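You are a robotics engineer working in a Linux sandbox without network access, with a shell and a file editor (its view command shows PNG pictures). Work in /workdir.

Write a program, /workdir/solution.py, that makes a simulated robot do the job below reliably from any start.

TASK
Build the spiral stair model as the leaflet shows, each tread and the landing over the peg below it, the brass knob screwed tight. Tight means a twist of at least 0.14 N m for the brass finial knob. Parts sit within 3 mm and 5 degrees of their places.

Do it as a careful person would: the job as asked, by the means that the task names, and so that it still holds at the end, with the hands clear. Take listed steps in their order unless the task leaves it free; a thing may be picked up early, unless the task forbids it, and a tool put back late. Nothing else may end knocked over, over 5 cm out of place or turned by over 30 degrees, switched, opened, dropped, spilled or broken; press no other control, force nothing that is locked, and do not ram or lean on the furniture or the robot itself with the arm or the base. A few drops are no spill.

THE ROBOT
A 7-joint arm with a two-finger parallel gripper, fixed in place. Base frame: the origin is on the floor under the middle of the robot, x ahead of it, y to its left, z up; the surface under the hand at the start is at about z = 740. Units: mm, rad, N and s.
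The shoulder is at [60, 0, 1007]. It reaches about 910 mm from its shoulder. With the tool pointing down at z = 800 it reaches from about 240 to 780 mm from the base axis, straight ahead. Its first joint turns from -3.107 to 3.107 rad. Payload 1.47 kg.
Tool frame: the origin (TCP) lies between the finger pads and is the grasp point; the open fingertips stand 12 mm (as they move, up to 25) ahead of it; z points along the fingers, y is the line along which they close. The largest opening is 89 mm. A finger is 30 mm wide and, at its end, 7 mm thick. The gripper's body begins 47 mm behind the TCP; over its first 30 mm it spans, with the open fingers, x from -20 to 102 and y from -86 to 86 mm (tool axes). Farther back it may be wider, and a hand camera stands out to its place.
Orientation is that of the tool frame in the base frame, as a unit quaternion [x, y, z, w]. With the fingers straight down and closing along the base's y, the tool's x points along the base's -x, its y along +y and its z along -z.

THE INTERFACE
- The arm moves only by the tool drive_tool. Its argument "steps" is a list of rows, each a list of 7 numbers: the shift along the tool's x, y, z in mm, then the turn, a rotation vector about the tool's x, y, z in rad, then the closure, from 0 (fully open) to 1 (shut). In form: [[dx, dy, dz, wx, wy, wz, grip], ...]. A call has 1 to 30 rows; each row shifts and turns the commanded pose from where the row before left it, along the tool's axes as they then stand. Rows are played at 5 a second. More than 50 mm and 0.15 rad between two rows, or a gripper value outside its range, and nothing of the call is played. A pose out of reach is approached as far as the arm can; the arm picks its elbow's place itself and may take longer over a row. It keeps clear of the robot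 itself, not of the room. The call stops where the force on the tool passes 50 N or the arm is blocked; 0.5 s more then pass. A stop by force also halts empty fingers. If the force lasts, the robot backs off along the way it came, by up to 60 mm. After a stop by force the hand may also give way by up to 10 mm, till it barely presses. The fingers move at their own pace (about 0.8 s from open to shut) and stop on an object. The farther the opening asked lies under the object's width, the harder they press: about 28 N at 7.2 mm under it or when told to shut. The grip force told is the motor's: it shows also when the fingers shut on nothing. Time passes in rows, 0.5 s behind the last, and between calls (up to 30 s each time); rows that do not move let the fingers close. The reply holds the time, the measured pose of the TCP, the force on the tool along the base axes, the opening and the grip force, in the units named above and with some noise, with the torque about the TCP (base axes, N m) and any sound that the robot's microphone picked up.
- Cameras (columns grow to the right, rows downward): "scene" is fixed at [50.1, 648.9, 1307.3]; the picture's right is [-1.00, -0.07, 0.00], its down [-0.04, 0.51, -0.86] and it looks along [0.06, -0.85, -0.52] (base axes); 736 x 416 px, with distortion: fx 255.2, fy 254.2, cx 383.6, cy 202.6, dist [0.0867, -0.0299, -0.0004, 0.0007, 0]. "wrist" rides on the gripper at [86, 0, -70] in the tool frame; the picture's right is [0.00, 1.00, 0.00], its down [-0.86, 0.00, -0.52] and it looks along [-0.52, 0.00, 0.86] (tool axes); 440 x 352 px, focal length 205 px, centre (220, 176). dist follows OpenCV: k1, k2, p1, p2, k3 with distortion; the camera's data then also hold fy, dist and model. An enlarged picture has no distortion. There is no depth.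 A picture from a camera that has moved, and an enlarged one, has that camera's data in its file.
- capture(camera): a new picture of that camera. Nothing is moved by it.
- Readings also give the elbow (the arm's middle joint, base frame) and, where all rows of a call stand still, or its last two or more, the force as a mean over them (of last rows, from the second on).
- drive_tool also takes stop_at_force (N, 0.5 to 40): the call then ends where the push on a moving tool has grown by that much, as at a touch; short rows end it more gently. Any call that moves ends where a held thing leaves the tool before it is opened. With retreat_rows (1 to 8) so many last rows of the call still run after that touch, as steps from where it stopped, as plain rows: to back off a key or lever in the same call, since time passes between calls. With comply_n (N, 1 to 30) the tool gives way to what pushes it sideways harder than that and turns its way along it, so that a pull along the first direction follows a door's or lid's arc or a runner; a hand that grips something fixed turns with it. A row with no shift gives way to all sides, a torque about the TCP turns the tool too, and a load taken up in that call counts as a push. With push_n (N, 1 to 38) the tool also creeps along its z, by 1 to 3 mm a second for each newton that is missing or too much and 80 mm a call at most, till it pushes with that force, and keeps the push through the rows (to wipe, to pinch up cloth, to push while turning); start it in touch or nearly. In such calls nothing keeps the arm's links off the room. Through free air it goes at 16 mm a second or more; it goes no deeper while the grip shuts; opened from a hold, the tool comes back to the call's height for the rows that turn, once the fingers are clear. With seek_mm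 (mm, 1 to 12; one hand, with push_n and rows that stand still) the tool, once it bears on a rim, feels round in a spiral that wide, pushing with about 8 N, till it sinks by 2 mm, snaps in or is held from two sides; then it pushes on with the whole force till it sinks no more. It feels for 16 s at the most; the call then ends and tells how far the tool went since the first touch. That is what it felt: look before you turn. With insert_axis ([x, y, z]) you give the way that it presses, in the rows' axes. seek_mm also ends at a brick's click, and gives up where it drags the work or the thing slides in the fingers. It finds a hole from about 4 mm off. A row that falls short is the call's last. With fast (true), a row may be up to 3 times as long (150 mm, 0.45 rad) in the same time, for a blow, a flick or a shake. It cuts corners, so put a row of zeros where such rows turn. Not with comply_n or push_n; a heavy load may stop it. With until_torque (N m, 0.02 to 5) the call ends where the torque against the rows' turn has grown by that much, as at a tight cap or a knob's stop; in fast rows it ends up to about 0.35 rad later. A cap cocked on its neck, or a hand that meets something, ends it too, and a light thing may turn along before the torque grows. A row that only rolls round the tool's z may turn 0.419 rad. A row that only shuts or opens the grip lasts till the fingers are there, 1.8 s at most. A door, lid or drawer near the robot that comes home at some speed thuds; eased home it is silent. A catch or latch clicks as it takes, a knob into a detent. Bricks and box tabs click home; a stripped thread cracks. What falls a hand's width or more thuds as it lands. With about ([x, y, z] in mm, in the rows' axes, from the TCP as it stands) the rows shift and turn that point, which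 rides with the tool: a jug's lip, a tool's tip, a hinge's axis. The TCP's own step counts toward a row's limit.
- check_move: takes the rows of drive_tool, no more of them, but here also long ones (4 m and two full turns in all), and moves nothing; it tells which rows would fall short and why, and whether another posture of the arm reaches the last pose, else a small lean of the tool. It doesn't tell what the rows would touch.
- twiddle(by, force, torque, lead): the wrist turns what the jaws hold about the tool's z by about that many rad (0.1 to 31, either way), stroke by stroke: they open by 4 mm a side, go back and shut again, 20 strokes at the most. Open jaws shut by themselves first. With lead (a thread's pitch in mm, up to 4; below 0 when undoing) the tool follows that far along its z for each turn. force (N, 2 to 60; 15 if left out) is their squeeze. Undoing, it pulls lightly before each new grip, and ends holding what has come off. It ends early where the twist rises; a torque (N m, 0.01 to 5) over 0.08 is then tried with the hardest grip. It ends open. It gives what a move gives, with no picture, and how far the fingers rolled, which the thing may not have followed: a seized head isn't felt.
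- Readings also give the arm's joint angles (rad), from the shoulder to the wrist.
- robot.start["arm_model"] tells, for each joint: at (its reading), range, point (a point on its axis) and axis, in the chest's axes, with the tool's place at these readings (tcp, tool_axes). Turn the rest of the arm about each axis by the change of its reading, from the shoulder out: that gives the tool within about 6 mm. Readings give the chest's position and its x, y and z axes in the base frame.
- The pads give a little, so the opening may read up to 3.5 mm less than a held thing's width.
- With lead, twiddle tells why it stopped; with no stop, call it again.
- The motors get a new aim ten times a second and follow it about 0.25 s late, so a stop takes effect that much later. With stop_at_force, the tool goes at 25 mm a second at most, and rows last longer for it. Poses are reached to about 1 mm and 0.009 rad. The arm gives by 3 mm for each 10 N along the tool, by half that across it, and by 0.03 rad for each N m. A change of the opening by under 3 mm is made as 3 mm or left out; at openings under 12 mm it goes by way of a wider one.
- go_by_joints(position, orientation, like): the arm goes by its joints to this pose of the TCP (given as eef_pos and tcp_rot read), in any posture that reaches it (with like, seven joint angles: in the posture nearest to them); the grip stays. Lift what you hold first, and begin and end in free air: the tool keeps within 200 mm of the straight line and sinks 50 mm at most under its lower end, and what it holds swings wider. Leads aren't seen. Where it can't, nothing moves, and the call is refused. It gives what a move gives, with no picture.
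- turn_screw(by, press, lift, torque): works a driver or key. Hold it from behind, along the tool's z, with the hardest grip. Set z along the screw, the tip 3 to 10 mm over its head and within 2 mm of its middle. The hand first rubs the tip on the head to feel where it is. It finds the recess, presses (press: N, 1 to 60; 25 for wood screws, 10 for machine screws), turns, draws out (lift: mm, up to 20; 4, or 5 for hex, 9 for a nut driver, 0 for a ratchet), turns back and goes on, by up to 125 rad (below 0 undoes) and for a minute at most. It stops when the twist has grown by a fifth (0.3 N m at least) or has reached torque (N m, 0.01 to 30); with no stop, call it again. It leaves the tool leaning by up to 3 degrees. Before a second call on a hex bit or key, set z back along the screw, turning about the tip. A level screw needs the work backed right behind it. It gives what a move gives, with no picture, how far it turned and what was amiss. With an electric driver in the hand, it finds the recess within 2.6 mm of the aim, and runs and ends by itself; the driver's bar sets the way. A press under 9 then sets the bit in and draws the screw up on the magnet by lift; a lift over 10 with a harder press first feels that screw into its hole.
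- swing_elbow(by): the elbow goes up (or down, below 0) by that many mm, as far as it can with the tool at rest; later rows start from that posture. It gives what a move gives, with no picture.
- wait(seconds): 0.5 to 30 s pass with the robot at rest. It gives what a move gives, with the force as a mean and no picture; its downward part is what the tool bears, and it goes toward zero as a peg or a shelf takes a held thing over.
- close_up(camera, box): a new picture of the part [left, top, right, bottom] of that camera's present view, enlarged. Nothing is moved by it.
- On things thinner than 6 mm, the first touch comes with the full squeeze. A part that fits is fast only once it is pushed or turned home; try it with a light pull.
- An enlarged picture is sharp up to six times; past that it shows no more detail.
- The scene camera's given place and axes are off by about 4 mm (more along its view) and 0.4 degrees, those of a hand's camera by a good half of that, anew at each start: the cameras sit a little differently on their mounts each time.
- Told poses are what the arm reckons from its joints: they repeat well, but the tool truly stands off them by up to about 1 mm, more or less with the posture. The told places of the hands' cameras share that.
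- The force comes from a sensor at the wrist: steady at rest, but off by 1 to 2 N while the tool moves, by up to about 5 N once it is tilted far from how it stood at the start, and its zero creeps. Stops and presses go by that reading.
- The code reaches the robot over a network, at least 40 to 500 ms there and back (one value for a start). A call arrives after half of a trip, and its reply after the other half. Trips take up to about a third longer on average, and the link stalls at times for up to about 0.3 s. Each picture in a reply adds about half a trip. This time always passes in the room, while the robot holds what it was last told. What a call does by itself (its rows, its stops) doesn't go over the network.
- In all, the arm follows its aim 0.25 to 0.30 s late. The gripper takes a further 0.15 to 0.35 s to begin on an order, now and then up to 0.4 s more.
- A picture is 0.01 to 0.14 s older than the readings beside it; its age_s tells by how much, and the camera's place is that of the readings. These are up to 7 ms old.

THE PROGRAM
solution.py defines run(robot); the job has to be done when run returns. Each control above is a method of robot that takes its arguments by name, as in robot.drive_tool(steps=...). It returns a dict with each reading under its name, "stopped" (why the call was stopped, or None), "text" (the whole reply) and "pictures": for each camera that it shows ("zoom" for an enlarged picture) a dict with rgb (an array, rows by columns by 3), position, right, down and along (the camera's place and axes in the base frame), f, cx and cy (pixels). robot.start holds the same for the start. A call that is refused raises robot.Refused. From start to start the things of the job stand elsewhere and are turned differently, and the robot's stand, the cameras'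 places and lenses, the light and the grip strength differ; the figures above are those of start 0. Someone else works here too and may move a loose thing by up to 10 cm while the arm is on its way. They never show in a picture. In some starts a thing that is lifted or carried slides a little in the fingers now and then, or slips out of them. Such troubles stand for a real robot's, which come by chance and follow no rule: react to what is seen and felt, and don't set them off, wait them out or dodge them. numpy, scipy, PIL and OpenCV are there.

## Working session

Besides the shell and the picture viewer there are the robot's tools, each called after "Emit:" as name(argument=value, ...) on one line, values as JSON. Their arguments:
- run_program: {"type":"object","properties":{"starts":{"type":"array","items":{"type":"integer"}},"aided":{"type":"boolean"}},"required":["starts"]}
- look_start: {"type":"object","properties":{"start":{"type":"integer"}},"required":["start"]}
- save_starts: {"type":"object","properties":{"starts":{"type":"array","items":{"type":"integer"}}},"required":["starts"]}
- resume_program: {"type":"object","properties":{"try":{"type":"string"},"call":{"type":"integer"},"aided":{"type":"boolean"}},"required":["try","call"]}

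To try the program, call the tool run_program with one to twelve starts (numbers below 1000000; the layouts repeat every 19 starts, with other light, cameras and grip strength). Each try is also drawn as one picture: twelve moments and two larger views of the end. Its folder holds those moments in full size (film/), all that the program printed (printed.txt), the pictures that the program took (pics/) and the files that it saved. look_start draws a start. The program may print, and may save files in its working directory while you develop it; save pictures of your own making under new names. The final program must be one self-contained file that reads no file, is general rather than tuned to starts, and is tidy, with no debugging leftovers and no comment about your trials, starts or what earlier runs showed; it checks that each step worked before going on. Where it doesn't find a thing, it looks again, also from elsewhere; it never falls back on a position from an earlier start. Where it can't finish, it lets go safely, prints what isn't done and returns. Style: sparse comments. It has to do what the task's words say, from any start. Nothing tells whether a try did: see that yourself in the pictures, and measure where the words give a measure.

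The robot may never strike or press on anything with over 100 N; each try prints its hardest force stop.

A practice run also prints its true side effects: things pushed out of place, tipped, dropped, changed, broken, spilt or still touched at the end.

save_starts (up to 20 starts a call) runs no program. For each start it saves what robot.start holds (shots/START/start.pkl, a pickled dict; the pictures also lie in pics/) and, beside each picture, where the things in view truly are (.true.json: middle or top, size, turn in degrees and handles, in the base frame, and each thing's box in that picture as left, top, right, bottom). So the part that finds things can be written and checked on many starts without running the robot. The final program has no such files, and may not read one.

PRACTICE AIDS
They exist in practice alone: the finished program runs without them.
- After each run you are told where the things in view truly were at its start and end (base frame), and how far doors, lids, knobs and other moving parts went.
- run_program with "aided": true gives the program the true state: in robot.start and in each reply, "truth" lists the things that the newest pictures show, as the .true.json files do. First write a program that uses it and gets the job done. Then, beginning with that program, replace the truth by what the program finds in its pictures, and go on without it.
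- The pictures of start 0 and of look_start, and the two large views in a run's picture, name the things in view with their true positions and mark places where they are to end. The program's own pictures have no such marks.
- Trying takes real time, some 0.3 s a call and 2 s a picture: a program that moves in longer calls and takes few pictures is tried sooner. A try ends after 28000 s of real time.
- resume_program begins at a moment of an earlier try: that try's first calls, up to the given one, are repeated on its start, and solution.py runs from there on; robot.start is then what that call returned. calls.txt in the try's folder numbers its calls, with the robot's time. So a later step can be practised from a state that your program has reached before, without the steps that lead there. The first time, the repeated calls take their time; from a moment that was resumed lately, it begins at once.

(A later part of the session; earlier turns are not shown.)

```bash
cd /workdir; cat dev/src/30_vision.py
```

```text
# ---- Seeing


def table_tint(pic):
    """Red against blue of the table top, from a picture that is mostly of it."""
    L = np.log(pic['rgb'][:200].astype(np.float32) + 6)
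    tint = L[..., 0] - L[..., 2]
    return float(np.median(tint[tint < np.percentile(tint, 15) + 0.12]))


def true_tool(told, mount):
    outward = unit((told[:3, 3] - SHOULDER) * [1, 1, 0])
    tilt = mount[6] * outward + mount[7] * np.array([-outward[1], outward[0], 0])
    return frame(told[:3, 3], Rotation.from_rotvec(tilt).as_matrix() @ told[:3, :3])


class View:
    """A picture with its camera. The mount error is a twist of the camera and two tilts of the wrist."""

    def __init__(self, pic, mount, tint):
        self.f, self.centre = pic['f'], np.array([pic['cx'], pic['cy']]) - 0.5
        self.told = frame(pic['position'], np.stack([pic['right'], pic['down'], pic['along']], 1)) @ inv(CAMERA)
        self.set_mount(mount)
        rgb = pic['rgb'].astype(np.float32)
        self.shape = rgb.shape[:2]
        self.free = np.ones(self.shape, np.uint8)
        L = np.log(cv2.GaussianBlur(rgb, (0, 0), 0.7) + 6)
        table = np.abs(L[..., 0] - L[..., 2] - tint) < 0.12
        ref = np.median(L[table], 0) if table.mean() > 0.02 else 4.6 + np.array([tint / 2, 0, -tint / 2])
        L -= ref.astype(np.float32)
        self.tones = np.dstack([L[..., 0] - L[..., 2], L[..., 0] - L[..., 1], L[..., 1]])
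        self.level = level = cv2.GaussianBlur(rgb, (0, 0), 0.5) / np.exp(ref).astype(np.float32)
        self.red, self.green = level[..., 0], level[..., 1]
        self.gold = level[..., 0] + level[..., 1] - 2 * level[..., 2]
        self.yellow = 2 * (L[..., 1] - L[..., 2])

    def set_mount(self, mount):
        self.tool = true_tool(self.told, mount)
        self.pose = self.tool @ CAMERA @ twist(mount[:6])
        self.eye = self.pose[:3, 3]

    def project(self, P):
        c = (P - self.eye) @ self.pose[:3, :3]
        return self.centre + self.f * c[..., :2] / np.maximum(c[..., 2:], 5.0)

    def on_plane(self, uv, z):
        ray = self.pose[:3, :3] @ [*(np.asarray(uv) - self.centre) / self.f, 1]
        return self.eye + ray * (z - self.eye[2]) / min(ray[2], -1e-3)

    def inside(self, uv, border=2):
        return (uv > border).all(-1) & (uv < np.array(self.shape[::-1]) - 1 - border).all(-1)

    def sample(self, image, uv):
        uv = np.clip(uv, -9, 9999).astype(np.float32)
        return cv2.remap(image, uv[..., 0], uv[..., 1], cv2.INTER_LINEAR, borderMode=cv2.BORDER_REPLICATE)

    def hide(self, P):
        """Marks the picture of a convex body as not to be searched."""
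        if ((P - self.eye) @ self.pose[:3, 2]).min() > 5:
            cv2.fillConvexPoly(self.free, cv2.convexHull(np.round(self.project(P)).astype(np.int32)), 0)

    def sees(self, P):
        uv = self.project(P)
        flat_uv = uv.reshape(-1, 2).round().astype(int).clip(0, np.array(self.shape[::-1]) - 1)
        return self.inside(uv) & (self.free[flat_uv[:, 1], flat_uv[:, 0]] > 0).reshape(uv.shape[:-1])

    def colours(self, P):
        """Masks of the colour classes at a grid of points."""
        warm, reddish, light = np.moveaxis(self.sample(self.tones, self.project(P)), -1, 0)
        seen = self.sees(P)
        brassy = reddish < 0.37 * warm
        masks = dict(table=(np.abs(warm) < 0.2) & (light > -0.7), wood=(warm > 0.75) & ~brassy & (light > -0.45),
                     white=(warm > 0.25) & (warm < 0.7) & (light > 0.2), brass=(warm > 0.6) & brassy,
                     black=(warm < 0.62) & (light < np.where(warm > 0.22, -0.15, -0.65)))
        return {'seen': seen, **{name: mask & seen for name, mask in masks.items()}}


def match_edges(view, T, edges, image, reach):
    """Looks across each edge, up to reach mm, for where the image falls the most or, if in colour, changes the most."""
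    P, along, dark = apply(T, edges[:, :3]), edges[:, 3:6] @ T[:3, :3].T, edges[:, 6:] @ T[:3, :3].T
    uv = view.project(P)
    t = unit(view.project(P + 0.2 * along) - uv)
    n = np.stack([t[:, 1], -t[:, 0]], 1)
    n *= np.sign(dot(n, view.project(P + 0.2 * dark) - uv))[:, None]
    scale = view.f / np.median(np.linalg.norm(P - view.eye, axis=1))
    width = max(reach * scale, 1.5)
    s = np.arange(-np.ceil(width) - 2, np.ceil(width) + 2.1, 0.5)
    line = uv[:, None] + s[None, :, None] * n[:, None]
    profile = sum(view.sample(image, line + k * t[:, None]) for k in (-1, 0, 1)) / 3
    fall = profile[:, :-4] + profile[:, 1:-3] - profile[:, 3:-1] - profile[:, 4:]
    if image.ndim == 3:
        fall = np.sqrt((fall ** 2).mean(-1))
    s = s[2:-2]
    peak = (fall[:, 1:-1] >= fall[:, :-2]) & (fall[:, 1:-1] > fall[:, 2:])
    merit = np.where(peak, np.minimum(fall[:, 1:-1], 0.8) * np.exp(-0.5 * (s[1:-1] / width) ** 2), 0)
    k, i = merit.argmax(1) + 1, np.arange(len(P))
    a, b, c = fall[i, k - 1], fall[i, k], fall[i, k + 1]
    offset = s[k] + 0.25 * np.clip((a - c) / np.minimum(a - 2 * b + c, -1e-6), -1, 1)
    found = uv + offset[:, None] * n
    seen = view.sees(P)
    weight = np.clip((b - 0.1) / 0.2, 0, 1) * (merit.max(1) > 0) * seen * view.inside(found)
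    return dict(points=edges[:, :3], normal=n, found=found, weight=weight, seen=seen,
                spread=np.full(len(P), max(width / 3, 0.5)), scale=scale)


def misses(view, T, match):
    return dot(view.project(apply(T, match['points'])) - match['found'], match['normal'])


def solve(errors, matches, x, prior, rounds=3):
    """Robust Gauss-Newton on errors(x), with x drawn to zero by its prior spread."""
    weight, spread = (np.concatenate([m[key] for m in matches]) for key in ('weight', 'spread'))
    for _ in range(rounds):
        r = errors(x)
        J = np.stack([(errors(x + 1e-4 * e) - r) / 1e-4 for e in np.eye(len(x))], 1)
        w = 0.3 * weight / (spread ** 2 + r ** 2)
        x = x - np.linalg.solve(J.T @ (J * w[:, None]) + np.diag(prior ** -2.0), J.T @ (w * r) + x / prior ** 2)
    return x


def agreement(errors, matches):
    """Share of the edge samples in view that lie on an edge of the picture."""
    weight, seen = (np.concatenate([m[key] for m in matches]) for key in ('weight', 'seen'))
    near = np.abs(errors) < np.concatenate([np.full(len(m['seen']), 0.6 + 0.25 * m['scale']) for m in matches])
    return float((np.minimum(2 * weight, 1) * near).sum() / max(seen.sum(), 0.6 * len(seen)))


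LYING = np.array([8, 8, 1e-3, 1e-5, 1e-5, 0.2])
HELD = np.array([2, 1, 2, 0.02, 0.06, 0.02])
PIVOTED = np.array([1e-3, 1e-3, 1e-3, 1e-5, 0.1, 1e-5])
ON_POST = np.array([1, 1, 5, 0.1, 0.1, 0.15])
SLIPS = [(x, 0, z, 0, pitch, 0) for pitch in (0, -0.15, 0.15, -0.3) for z in (0, 4) for x in (0, -5, 5, -10, 10)]


def fit_pose(view, kind, T, prior, reaches=(5, 3, 1.5, 0.8, 0.5), about=None):
    """Moves a part's model from pose T onto its edges in the picture."""
    pivot, on_table = frame(kind.middle if about is None else about), T[2, 3] < TABLE + 3
    prior = np.append(prior, 0.2)

    def pose(x):
        return T @ pivot @ twist(x[:6]) @ inv(pivot)

    def errors(x):
        now = pose(x)
        return np.concatenate([misses(view, now, m) for m in matches]) + x[6]

    x = np.zeros(7)
    for reach in reaches:
        matches = [match_edges(view, pose(x), edges, image, reach) for edges, image in kind.edges(view, pose(x), on_table)]
        x = solve(errors, matches, x, prior, 2)
    return pose(x), agreement(errors(x), matches)


class Grid:
    """A map of the table at 2 mm a cell; rows run along x."""
    CELL = 2.0

    def __init__(self, x, y):
        self.corner = np.array([x[0], y[0]], float)
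        self.xy = np.stack(np.meshgrid(np.arange(*x, self.CELL), np.arange(*y, self.CELL), indexing='ij'), -1)

    def at(self, z):
        return np.dstack([self.xy, np.full(self.xy.shape[:2], z)])

    def place(self, row, column):
        return self.corner + self.CELL * np.array([row, column])

    def cells(self, xy):
        index = np.round((np.asarray(xy)[..., :2] - self.corner) / self.CELL).astype(int)
        return tuple(np.moveaxis(index.clip(0, np.array(self.xy.shape[:2]) - 1), -1, 0))


def disc(diameter):
    n = int(diameter / Grid.CELL) | 1
    return cv2.getStructuringElement(cv2.MORPH_ELLIPSE, (n, n))


def correlate(image, kernel):
    return cv2.filter2D(image.astype(np.float32), -1, kernel.astype(np.float32) / kernel.sum(), borderType=cv2.BORDER_CONSTANT)


def stencil(kind, yaw, size=33):
    xy = apply(turn('z', yaw), at_height(kind.outline, 0) - kind.middle)[:, 1::-1] / Grid.CELL + size
    return cv2.fillPoly(np.zeros((2 * size + 1,) * 2, np.uint8), [np.round(xy * 16).astype(np.int32)], 1, shift=4)


def blobs(mask, least_area):
    n, labels, stats, centres = cv2.connectedComponentsWithStats(mask.astype(np.uint8))
    return [(labels == i, stats[i], centres[i]) for i in range(1, n) if stats[i, 4] * Grid.CELL ** 2 >= least_area]


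def stands_alone(blob, colours, least=0.4):
    """Whether table top shows round a blob."""
    blob = blob.astype(np.uint8)
    around = (cv2.dilate(blob, disc(56)) > cv2.dilate(blob, disc(16))) & colours['seen']
    return (colours['table'] & around).sum() >= least * max(around.sum(), 1)


def guess_slabs(view, grid, kind):
    colours = view.colours(grid.at(TABLE + kind.height))
    area = cv2.contourArea(kind.outline.astype(np.float32))
    mask = cv2.morphologyEx(colours[kind.colour].astype(np.uint8), cv2.MORPH_CLOSE, disc(10))
    yaws = np.radians(np.arange(0, 180 if kind is TREAD else 360, 7.5))
    stencils = [stencil(kind, yaw) for yaw in yaws]
    for blob, (left, top, w, h, size), _ in blobs(mask, 0.3 * area):
        if size * Grid.CELL ** 2 > 6 * area or not stands_alone(blob, colours, 0.25):
            continue
        top, left = max(top - 12, 0), max(left - 12, 0)
        window = np.s_[top:top + h + 24, left:left + w + 24]
        evidence = np.where(colours['seen'][window], 1.5 * mask[window] - 0.5, 0.5)
        scores = np.stack([correlate(evidence, s) for s in stencils])
        while scores.max() > 0.62:
            k, row, column = np.unravel_index(scores.argmax(), scores.shape)
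            middle = flat(*grid.place(top + row, left + column), TABLE, yaws[k])
            yield [middle @ turn('z', flip) @ frame(-kind.middle * [1, 1, 0]) for flip in ((0, np.pi) if kind is TREAD else (0,))]
            taken = np.zeros(evidence.shape, np.uint8)
            taken[row, column] = 1
            evidence[cv2.dilate(taken, stencils[k][::-1, ::-1]) > 0] = -0.5
            scores = np.stack([correlate(evidence, s) for s in stencils])


def guess_rounds(view, grid, kind):
    colours = view.colours(grid.at(TABLE + kind.height / 2))
    mask = cv2.morphologyEx(colours[kind.colour].astype(np.uint8), cv2.MORPH_CLOSE, disc(6))
    for blob, stats, centre in blobs(cv2.morphologyEx(mask, cv2.MORPH_OPEN, disc(12)), 170):
        if stats[4] * Grid.CELL ** 2 < 2000 and stands_alone(blob, colours):
            yield [flat(*grid.place(*centre[::-1]), TABLE, 0)]


def find_parts(view, grid):
    found = []
    for kind in (TREAD, LANDING, SLEEVE, KNOB):
        for guesses in (guess_rounds if kind.round else guess_slabs)(view, grid, kind):
            pose, quality = max((fit_pose(view, kind, T, LYING) for T in guesses), key=lambda fit: fit[1])
            if quality > (0.4 if kind.round else 0.55):
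                found.append((Part(kind, frame(pose[:3, 3]) if kind.round else pose), quality))
    return found


def find_held(view, held, prior):
    """Pose in the hand of a held part, which may have slid or tipped between the pads."""
    pads, kind = frame((0, 0, 18)), held.kind
    about = apply(inv(held.pose), pads[:3, 3])
    slips = SLIPS if prior is HELD else SLIPS[:1]
    if kind is KNOB:  # its outline tells little of its tilt, and its facets may stand any way
        prior, slips = prior * [1, 1, 1, 0.1, 0.03, 15], [(*slip[:5], yaw) for slip in slips for yaw in (0, 0.26)]
    best, best_quality = None, -1
    for slip in slips:
        pose, quality = fit_pose(view, kind, view.tool @ pads @ twist(slip) @ inv(pads) @ held.pose, prior, (3, 2, 1, 0.6), about)
        if quality > best_quality + 0.08:
            best, best_quality = pose, quality
        if best_quality > (0.72 if kind.round else 0.85):
            break
    pose, quality = fit_pose(view, kind, best, prior, (0.8, 0.5, 0.4), about)
    return inv(view.tool) @ pose, quality


def fit_on_post(view, kind, T):
    return fit_pose(view, kind, T, ON_POST, about=(0, 0, kind.height / 2))


def find_on_post(view, kind, seat, top):
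    """Pose of a part that hangs anywhere on the post above its seat, or None."""
    for height in np.arange(0, top, 7):
        guesses = [seat @ flat(0, 0, height, yaw) for yaw in ([0] if kind.round else np.radians(np.arange(0, 360, 8)))]
        guesses = [T for T in guesses if view.colours(apply(T, kind.points)[None])['table'].mean() < 0.25]
        for pose, quality in sorted((fit_on_post(view, kind, T) for T in guesses), key=lambda fit: -fit[1]):
            if quality > (0.6 if kind.round else 0.72) and pose[2, 3] > seat[2, 3] - 6:
                return pose
    return None


def is_seated(kind, pose, seat):
    error = inv(seat) @ pose
    height = error[2, 3] - 1 if kind.round else apply(error, (*SOCKET, 0))[2]
    return np.hypot(*error[:2, 3]) < 3.5 and abs(height) < 3.5 and (kind.round or abs(yaw_of(error)) < np.radians(3))


def support(view, part):
    return fit_pose(view, part.kind, part.pose, LYING / 5, (1.5, 0.8))[1]


def is_gone(view, part):
    colours = view.colours(part.points[None])
    return colours['table'].sum() > max(0.6 * colours['seen'].sum(), 0.25 * len(part.points))


def find_base(views, grid):
    """Rough pose of the base: on its top, at the post, with x along the white mark."""
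    colours = [view.colours(grid.at(TABLE + BASE_HEIGHT)) for view in views]
    seen = np.maximum(sum(c['seen'].astype(float) for c in colours), 1)
    dark, table = (sum(c[name].astype(float) for c in colours) / seen for name in ('black', 'table'))
    inner = np.pad(disc(2 * BASE_RADIUS), 12)
    outer = disc(2 * BASE_RADIUS + 48) - inner
    score = correlate(dark, inner) * np.minimum(correlate(table, outer), 0.5)
    if score.max() < 0.25:
        return None
    centre = grid.place(*np.unravel_index(score.argmax(), score.shape))
    inside = np.array([(x, y, 0) for x in range(20, 72, 4) for y in range(-12, 13, 4)], float)

    def brightness(yaw):
        P = apply(flat(*centre, TABLE + BASE_HEIGHT, yaw), inside)[None]
        return sum((np.clip(view.sample(view.green, view.project(P)), 0, 1.2) * view.sees(P)).sum() for view in views) / \
            max(sum(view.sees(P).sum() for view in views), 1)

    return flat(*centre, TABLE + BASE_HEIGHT, max(np.radians(np.arange(0, 360, 2)), key=brightness))


def find_open_table(views, grid):
    """The cells of the table top that are in sight, with the small things on it filled in."""
    covered = ~np.any([view.colours(grid.at(TABLE))['table'] for view in views], 0)
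    _, labels = cv2.connectedComponents(cv2.morphologyEx(covered.astype(np.uint8), cv2.MORPH_OPEN, disc(50)))
    border = np.concatenate([labels[0], labels[-1], labels[:, 0], labels[:, -1]])
    return ~np.isin(labels, border[border > 0])


def base_edges(view, T):
    eye = apply(inv(T), view.eye)
    rim = circle_edges((0, 0), BASE_RADIUS, 0, False, 120)
    far_rim = rim[rim[:, 6:] @ eye > -BASE_RADIUS + 10]
    tangents = np.arctan2(eye[1], eye[0]) + np.arccos(POST_RADIUS / max(np.hypot(*eye[:2]), 5)) * np.array([1, -1])
    post = np.array([[POST_RADIUS * np.cos(a), POST_RADIUS * np.sin(a), z, 0, 0, 1, np.cos(a), np.sin(a), 0]
                     for a in tangents for z in np.arange(POST_HEIGHT - 110, POST_HEIGHT - 14, 2.0)])
    tip = outline_edges(view, T, POST_TIP, True)
    tip = tip[tip[:, 2] > POST_HEIGHT - 6]
    return [(polygon_edges(MARK, 0), view.red), (far_rim, view.green), (np.vstack([post, tip]), view.yellow)]


def fit_base(views, base, mount_spread, reaches):
    """Pose of the base and error of the camera's mount, from pictures taken all round the post."""
    def pose(x):
        return shifted(base, x[8:11]) @ turn('z', x[11])

    def errors(x):
        for view in views:
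            view.set_mount(x[:8])
        now = pose(x)
        return np.concatenate([misses(m['view'], now, m) + x[12 + m['set']] for m in matches])

    x = np.zeros(15)
    prior = np.array([*mount_spread, 10, 10, 0.15, 0.1, 0.3, 0.3, 1.0])
    for reach in reaches:
        matches = [dict(match_edges(view, pose(x), edges, image, reach), view=view, set=k)
                   for view in views for k, (edges, image) in enumerate(base_edges(view, pose(x)))]
        for m in matches:
            m['spread'] = np.maximum(m['spread'], 0.3 * m['scale'])
        x = solve(errors, matches, x, prior)
    return pose(x), x[:8], agreement(errors(x), matches)
```

```bash
cd /workdir; cat dev/src/40_plan.py dev/src/50_arm.py
```

```text
# ---- Planning

Q_LOW = np.array([-2.3, -1.3, -1.7, 0.6, -2.3, 0.1, -2.99])
Q_HIGH = np.array([2.3, 1.9, 1.7, 2.95, 2.3, 2.9, 2.99])
HOVER, OVER_POST = 60, 22
FIRST_TURN = 2.4
NO_NODE = -9999
LEVERS = np.array([800, 800, 450, 600, 300, 300, 120])


def usable(Q, slack=0.0):
    return Q[((Q > Q_LOW - slack) & (Q < Q_HIGH + slack)).all(1)]


def awkwardness(Q):
    return Q[:, 2] ** 2 + 0.1 * Q[:, 4] ** 2 + 0.1 * Q[:, 0] ** 2 + 10 * np.maximum(np.abs(Q[:, 6]) - 2.75, 0) ** 2


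def postures(T):
    return usable(inverse(T[:3, 3], T[:3, :3], np.arange(Q_LOW[6], Q_HIGH[6], 0.025)))


def tool_pose(q):
    return frame(*forward(q)[2])


def follow(q, poses, slack=0.0):
    """The postures that take the tool through the poses with the least motion, or None."""
    path = [q]
    for T in poses:
        for _ in range(6):
            P, R = forward(q + np.vstack([np.zeros(7), 1e-5 * np.eye(7)]))[2]
            errors = np.hstack([T[:3, 3] - P, 150 * np.cross(R, T[:3, :3], axis=-2).sum(-1)])
            if np.abs(errors[0]).max() < 0.3:
                break
            J = (errors[0] - errors[1:]).T / 1e-5
            q = q + J.T @ np.linalg.solve(J @ J.T, errors[0])
        else:
            return None
        path.append(q)
    return np.array(path) if len(usable(np.array(path), slack)) == len(path) else None


def padded(points, radius):
    return np.column_stack([points, np.full(len(points), float(radius))])


class Space:
    """The room as the robot has to mind it, for one opening of the fingers and one load."""

    def __init__(self, obstacles, opening, held=None):
        self.obstacles, self.held = obstacles, held
        self.hand = np.vstack([HAND_BOXES, finger_boxes(opening)])

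    def hand_gap(self, origins, axes):
        least = gap(origins, axes, self.hand, self.obstacles)
        if self.held:
            load = np.array([[0, 0, 0, *self.held.kind.half, 0]])
            least = np.minimum(least, gap(origins + axes @ self.held.middle, axes @ self.held.pose[:3, :3], load, self.obstacles))
        return least

    def arm_gap(self, Q):
        fore, wrist, _ = forward(Q)
        return np.minimum(gap(*fore, FOREARM_BOXES, self.obstacles),
                          gap(*wrist, WRIST_BOXES, self.obstacles))

    def gaps(self, Q):
        return np.minimum(self.arm_gap(Q), self.hand_gap(*forward(Q)[2]))

    def posture(self, poses, margin=8):
        """A posture at the first pose from which the tool can go through the others, or None."""
        poses = np.array(poses)
        Q = postures(poses[-1])
        if not len(Q) or any(self.hand_gap(T[:, :3, 3], T[:, :3, :3]).min() < 0 for T in (poses[-1:], poses[:-1]) if len(T)):
            return None
        room = self.arm_gap(Q)
        Q, room = Q[room > margin], room[room > margin]
        for q in Q[np.argsort(awkwardness(Q) + 0.03 * (30 - room))][:20:4]:
            path = follow(q, poses[-2::-1])
            if path is not None and self.arm_gap(path).min() > margin:
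                return path[-1]
        return None

    def passable(self, q, poses):
        path = follow(q, poses, 0.08)
        return path is not None and self.gaps(path[1:]).min() > -1

    def route(self, start, goal):
        """Postures to pass on a free way from start to goal, or None."""
        ends, chance = np.array([start, goal]), np.random.default_rng(0)
        end_gaps, end_places = self.gaps(ends), forward(ends)[2][0]

        def free(Q, most):
            away = np.linalg.norm(forward(Q)[2][0][:, None] - end_places, axis=-1)
            wanted = np.minimum((end_gaps + most / 160 * away).min(1), most) - 2
            return all((self.gaps(Q[k:k + 8]) > wanted[k:k + 8]).all() for k in range(0, len(Q), 8))

        for count, most in ((0, 24), (25, 24), (25, 15), (50, 9)):
            nodes = np.array([start, goal, *(q for end in ends for q in detours(end, count, chance) if free(q[None], most))])
            lengths = np.linalg.norm(LEVERS * (nodes[:, None] - nodes), axis=-1)
            costs, checked = lengths + 80, set()
            for _ in range(150):
                way, before = [0], dijkstra(costs, indices=1, return_predecessors=True)[1]
                while way[-1] not in (1, NO_NODE):
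                    way.append(before[way[-1]])
                if way[-1] == NO_NODE:
                    break
                for i, j in sorted(set(zip(way, way[1:])) - checked, key=lambda edge: lengths[edge]):
                    if not free(np.linspace(nodes[i], nodes[j], 3 + int(lengths[i, j] / min(most, 22))), most):
                        costs[i, j] = costs[j, i] = np.inf
                        break
                    checked.add((i, j))
                else:
                    return [q for i, j in zip(way, way[1:]) for q in legs(nodes[i], nodes[j])]
        return None


def detours(q, count, chance):
    """Postures above q: some nearer to the robot, some to the camera's side, and so many more by chance."""
    T = tool_pose(q)
    inward, aside = (unit(v * [1, 1, 0]) for v in (SHOULDER - T[:3, 3], T[:3, 0]))
    rises = sorted({50, max(980 - T[2, 3], 50), max(1075 - T[2, 3], 50)})
    poses = [shifted(T, pull + [0, 0, rise]) for rise in rises for pull in (0 * inward, 80 * inward, 200 * inward, 60 * aside)]
    poses += [shifted(T, chance.uniform((-160, -160, 0), (120, 160, rises[-1] + 60))) @ twist([0, 0, 0, *chance.normal(0, (0.15, 0.15, 0.5))])
              for _ in range(count)]
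    for Q in map(postures, poses):
        if len(Q):
            yield Q[np.argmin(dot(Q - q, Q - q))]


def legs(a, b):
    """Splits a move by the joints so that the tool keeps near a straight line in each part."""
    P = forward(np.linspace(a, b, 9))[2][0]
    off = np.linalg.norm(P - np.linspace(P[0], P[-1], 9), axis=1).max()
    if off < 130 and P[:, 2].min() > min(P[0, 2], P[-1, 2]) - 30:
        return [b]
    return legs(a, (a + b) / 2) + legs((a + b) / 2, b)


def straight(a, b, step, angle_step=0.1):
    """Poses on the straight way from a to b, without a."""
    shift, turning = b[:3, 3] - a[:3, 3], rotvec(inv(a) @ b)
    n = int(max(np.linalg.norm(shift) / step, np.linalg.norm(turning) / angle_step)) + 1
    return [shifted(a, k / n * shift) @ twist([0, 0, 0, *k / n * turning]) for k in range(1, n + 1)]


def raised(T, by):
    return shifted(T, (0, 0, by))


def down_to(T, height):
    return [raised(T, height), *straight(raised(T, height), T, 12)]


def grasp(kind, along, facing, lean):
    """Tool pose in a part's frame, with the pads' lower corners just above the part's bottom."""
    corner = 15 * np.cos(lean) * np.clip(lean / 0.8, -1, 1)
    tips = frame((0, 0, kind.grip_height + 15 * abs(np.sin(lean)))) @ hand_at((-corner, 0, 0), 0, lean)
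    place = turn('z', facing) @ frame((along, 0, 0)) if kind.round else flat(along, kind.middle[1], 0, facing)
    return place @ tips @ frame((0, 0, -fingertip(kind.width)))


def fitting_grasps(kind):
    """Grasps in which a part can go onto the post: the hand has to stay beside it, the camera outside."""
    if kind.round:
        return [grasp(kind, 0, facing, 0) for facing in np.radians(np.arange(0, 360, 20))]
    return [grasp(kind, 68, 0, lean) for lean in np.radians([8, 5, 12, 16])]


def moving_grasps(kind):
    leans = np.radians([0, -15, 15, -28, -38, -47])
    if kind.round:
        return [grasp(kind, along, facing, lean) for lean in leans for along in (0, -7, 7)
                for facing in np.radians(np.arange(0, 360, 20))]
    return [grasp(kind, along, facing, lean) for lean in leans
            for along in ((33, 50, 16, 66, 4) if kind is TREAD else (48, 34, 64)) for facing in (0, np.pi)]


def pressing_poses(kind):
    """Tool poses in a part's frame with the shut fingertips on its top."""
    spots = [(x, kind.middle[1] * (x > 20), kind.height) for x in ((58, 14, 70) if kind is TREAD else (48, 66, 14))]
    return [hand_at(spot, facing, lean) @ frame((-15 * np.sign(lean), 0, -fingertip(0)))
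            for lean in np.radians([0, -20, -35, -45, -52]) for spot in spots for facing in np.radians(np.arange(0, 360, 30))]


BASE_POINTS = np.vstack([
    padded(np.vstack([at_height(ring(r, int(1.5 * r)), 0) for r in np.arange(BASE_RADIUS, 10, -9)]), 1.5),
    padded([(r * np.cos(a), r * np.sin(a), 8 - BASE_HEIGHT) for side in np.radians([54, 234])
            for r in (82, 88, 94, 100) for a in side + np.arange(-12, 13, 4) / r], 1.5),
    padded([(0, 0, z) for z in np.arange(POST_HEIGHT - 4, 0, -5)], POST_RADIUS + 3)])


class Scene:
    """What is known of the table and the things on it."""

    def __init__(self, camera):
        self.grid = Grid((220, 1000), (-680, 840))
        self.camera = padded(camera + 40 * np.array(list(itertools.product((-1, 0, 1), repeat=3))), 20)
        unknown = itertools.product(range(380, 900, 25), range(-600, 760, 25), [TABLE + 280])
        self.room = np.vstack([self.camera, padded(list(unknown), 5)])
        self.base, self.margin, self.loose, self.built = None, None, [], 0

    def set_open_table(self, mask):
        """Whatever ends the open table may lean over its far side as the leaflet does."""
        self.margin = Grid.CELL * cv2.distanceTransform(np.pad(mask, 1).astype(np.uint8), cv2.DIST_L2, 3)[1:-1, 1:-1]
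        last = np.where(mask.any(0), len(mask) - mask[::-1].argmax(0), 0)
        last = -cv2.dilate(-last[None].astype(np.float32), np.ones((1, 25)))[0]
        feet = [self.grid.place(last[column], column) for column in range(0, len(last), 9)]
        slope = [(x + run, y, TABLE + min(1.75 * run, 270)) for x, y in feet for run in range(0, int(1000 - x), 10)]
        self.room = np.vstack([self.camera, padded(np.reshape(slope, (-1, 3)), 12)])

    def on_open_table(self, points, margin):
        return self.margin[self.grid.cells(points)] > margin

    def seat(self, k):
        """Where the k-th part belongs."""
        return self.base @ flat(0, 0, sum(kind.height for kind in ORDER[:k]), min(k, 12) * STEP_ANGLE - SET_BACK[k])

    def lacking(self):
        """The kinds of which fewer parts have been seen than are still needed."""
        return {kind for kind in ORDER if sum(part.kind is kind for part in self.loose) < ORDER[self.built:].count(kind)}

    def from_post(self, part):
        return np.linalg.norm(part.middle[:2] - self.base[:2, 3])

    def obstacles(self, without=None, built=None, round_stair=1):
        clouds = [self.room] + [padded(part.points, 2) for part in self.loose if part is not without]
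        if self.base is not None:
            clouds.append(np.column_stack([apply(self.base, BASE_POINTS[:, :3]), BASE_POINTS[:, 3]]))
            clouds += [padded(apply(self.seat(k), ORDER[k].points), round_stair) for k in range(built or self.built)]
        return np.vstack(clouds)

    def reach(self, part, grasps, openings, built=None):
        """The first grasp that the arm can come down to, with the opening and the posture above it."""
        obstacles = self.obstacles(built=built, round_stair=9)
        for margin in (16, 7):
            for opening in openings:
                space = Space(obstacles, opening)
                for G in grasps:
                    q = space.posture(down_to(part.pose @ G, HOVER), margin)
                    if q is not None:
                        return G, opening, q
        return None

    def pick_plan(self, part, grasps, built=None):
        return self.reach(part, grasps, part.kind.openings, built)

    def tip_height(self, k):
        return self.base[2, 3] + POST_HEIGHT - self.seat(k)[2, 3]

    def on_post(self, k, height, swivel):
        """The k-th part so high over its seat. It is swivelled at the top and turns back on the way down."""
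        share = 1 if ORDER[k].round else np.interp(height, (20, self.tip_height(k) - 18), (0, 1))
        return self.seat(k) @ flat(0, 0, height, share * swivel)

    def fitting_plan(self, k, G):
        """The swivel and the posture above the post from which the k-th part can be lowered in grasp G."""
        space = Space(self.obstacles(round_stair=0.2), ORDER[k].width + 8)
        heights = np.linspace(self.tip_height(k) + OVER_POST, 0, 22)
        if ORDER[k].round:
            swivels = np.radians([90, -90, 60, -60, 120, -120, 30, -30, 0, 150, -150]) - yaw_of(self.seat(k))
        else:
            swivels = np.radians([0, 15, -15, 30, -30, 50, -50])
        turns = np.linspace(0, -FIRST_TURN, 9)[1:] if ORDER[k] is KNOB else []
        for margin, swivel in itertools.product((14, 5), swivels):
            poses = [self.on_post(k, h, swivel) for h in heights] + [self.on_post(k, 0, swivel + yaw) for yaw in turns]
            q = space.posture([T @ G for T in poses], margin)
            if q is not None:
                return swivel, q
        return None

    def crowding(self, k):
        """The loose parts that leave the fingers too little room at the k-th seat."""
        T = (self.seat(k) @ fitting_grasps(ORDER[k])[0])[None]
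        hand = np.vstack([HAND_BOXES, finger_boxes(ORDER[k].width + 8)])
        return [part for part in self.loose if gap(T[:, :3, 3], T[:, :3, :3], hand, padded(part.points, 2))[0] < 4]

    def parking(self, part, G):
        """Free places within easy reach for a part held in grasp G, the nearest first."""
        spots = self.grid.at(TABLE)[::12, ::12].reshape(-1, 3)
        radius = np.linalg.norm((spots - SHOULDER)[:, :2], axis=1)
        spots = spots[self.on_open_table(spots, 70) & (radius > 330) & (radius < 640)
                      & (np.linalg.norm(spots[:, :2] - self.base[:2, 3], axis=1) > 180)]
        others = np.vstack([self.room[:, :3], *(other.points for other in self.loose if other is not part)])
        room = cKDTree(others).query(spots)[0] - part.kind.half[0]
        options = [(np.linalg.norm(spot - part.middle) + 60 * abs(yaw) + 10 * max(35 - free, 0), *spot, yaw)
                   for spot, free in zip(spots, room) if free > 20 for yaw in np.radians(np.arange(-135, 181, 45))]
        space = Space(self.obstacles(without=part), part.kind.width + 12)
        for _, x, y, z, yaw in sorted(options)[:400]:
            parked = Part(part.kind, flat(x, y, z, yaw_of(part.pose) + yaw) @ frame(-part.kind.middle * [1, 1, 0]))
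            q = space.posture(down_to(parked.pose @ G, HOVER), 16)
            if q is not None and self.pick_plan(parked, fitting_grasps(part.kind)[:6], len(ORDER) - 2):
                yield parked, q

    def drags(self, part):
        """Shifts over the table that bring a part nearer or give the fingers room, the best first."""
        obstacles = self.obstacles(without=part)
        tree = cKDTree(obstacles[obstacles[:, 2] < TABLE + 30, :2])
        rim = apply(part.pose, polygon_edges(part.kind.outline, 0, spacing=4)[:, :3])

        def room(shift):
            return tree.query((rim + shift)[:, :2])[0].min()

        def cost(shift):
            radius = np.linalg.norm((part.middle + shift - SHOULDER)[:2])
            behind = part.middle + shift - self.base[:3, 3]
            shade = max(120 - abs(np.cross(unit((self.base[:3, 3] - SHOULDER) * [1, 1, 0]), behind)[2]), 0) * (behind[0] > 0)
            return max(radius - 680, 0) + 4 * max(24 - room(shift), 0) + 0.3 * shade + 0.1 * np.linalg.norm(shift)

        options, least_room = [], min(room(0) + 0.5, 7)
        least_margin = min(self.margin[self.grid.cells(rim)].min() - 1, 20)
        for direction in at_height(ring(1, 24), 0):
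            for length in range(10, 181, 10):
                shift = length * direction
                if room(shift) < least_room or not self.on_open_table(rim + shift, least_margin).all():
                    break
                options.append(shift)
        return [shift for shift in sorted(options, key=cost) if cost(shift) < cost(np.zeros(3)) - 8]

    def drag_plan(self, part):
        """The shift, the pressing pose and the posture above it for sliding a part to a better place, or None."""
        space = Space(self.obstacles(without=part), 0)
        poses = (G for G in (raised(T, 4) for T in pressing_poses(part.kind)) if self.reach(part, [G], [0]))
        for shift, G in itertools.product(self.drags(part)[:12], itertools.islice(poses, 25)):
            T = part.pose @ G
            q = space.posture([*down_to(T, HOVER), *straight(T, shifted(T, shift), 15), *down_to(shifted(T, shift), HOVER)[::-1]])
            if q is not None:
                return shift, G, q
        return None


# ---- Moving


class Arm:
    def __init__(self, robot):
        self.robot = robot
        self.read(robot.start)
        self.aim, self.zero, self.opening, self.held = self.pose, self.force, OPEN, None

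    def read(self, reply):
        self.q, self.force, self.width = np.array(reply['joint angles']), np.array(reply['wrist_force']), reply['width']
        self.pose = frame(reply['eef_pos'], Rotation.from_quat(reply['tcp_rot']).as_matrix())
        self.stopped = reply['stopped']
        return reply

    def drive(self, poses, **options):
        """Takes the tool through the poses; False if it was stopped on the way."""
        poses = [T for a, b in zip([self.aim, *poses], poses) for T in straight(a, b, 45, 0.12)]
        for first in range(0, len(poses), 30):
            way, rows = [self.aim], []
            for T in poses[first:first + 30]:
                move = inv(way[-1]) @ T
                row = np.append(move[:3, 3].round(1), rotvec(move).round(3))  # the robot takes no finer steps
                way.append(way[-1] @ twist(row))
                rows.append([*row.tolist(), float(np.clip(1 - self.opening / OPEN, 0, 1))])
            self.read(self.robot.drive_tool(steps=rows, **options))
            if self.stopped:
                fine = [T for a, b in zip(way, way[1:]) for T in straight(a, b, 0.2, 0.005)]
                on_way = min(fine, key=lambda T: np.linalg.norm((T - self.pose)[:3] * [50, 50, 50, 1]))
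                self.aim = self.pose if 'measured' in self.stopped else on_way
                return False
            self.aim = way[-1]
        return True

    def line(self, T, step=20, **options):
        return self.drive(straight(self.aim, T, step), **options)

    def grip(self, opening):
        if opening != self.opening:
            self.opening = opening
            self.drive([self.aim])

    def rest(self):
        self.read(self.robot.wait(seconds=0.5))

    def settle(self):
        """Rests unloaded: notes the force's zero, and corrects the aim for what stops have made of it."""
        self.rest()
        self.zero, self.aim = self.force, frame((0.6 * self.aim + 0.4 * self.pose)[:3, 3], self.pose[:3, :3])

    def swing(self, q, splits=3):
        """Goes to a posture by the joints, in halves if the whole move is refused; False if it was stopped."""
        T = tool_pose(q)
        try:
            self.read(self.robot.go_by_joints(position=T[:3, 3].tolist(), like=q.tolist(),
                                              orientation=Rotation.from_matrix(T[:3, :3]).as_quat().tolist()))
        except self.robot.Refused:
            if not splits:
                raise
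            return self.swing((self.q + q) / 2, splits - 1) and self.swing(q, splits - 1)
        self.aim = self.pose if self.stopped else T
        return not self.stopped
```

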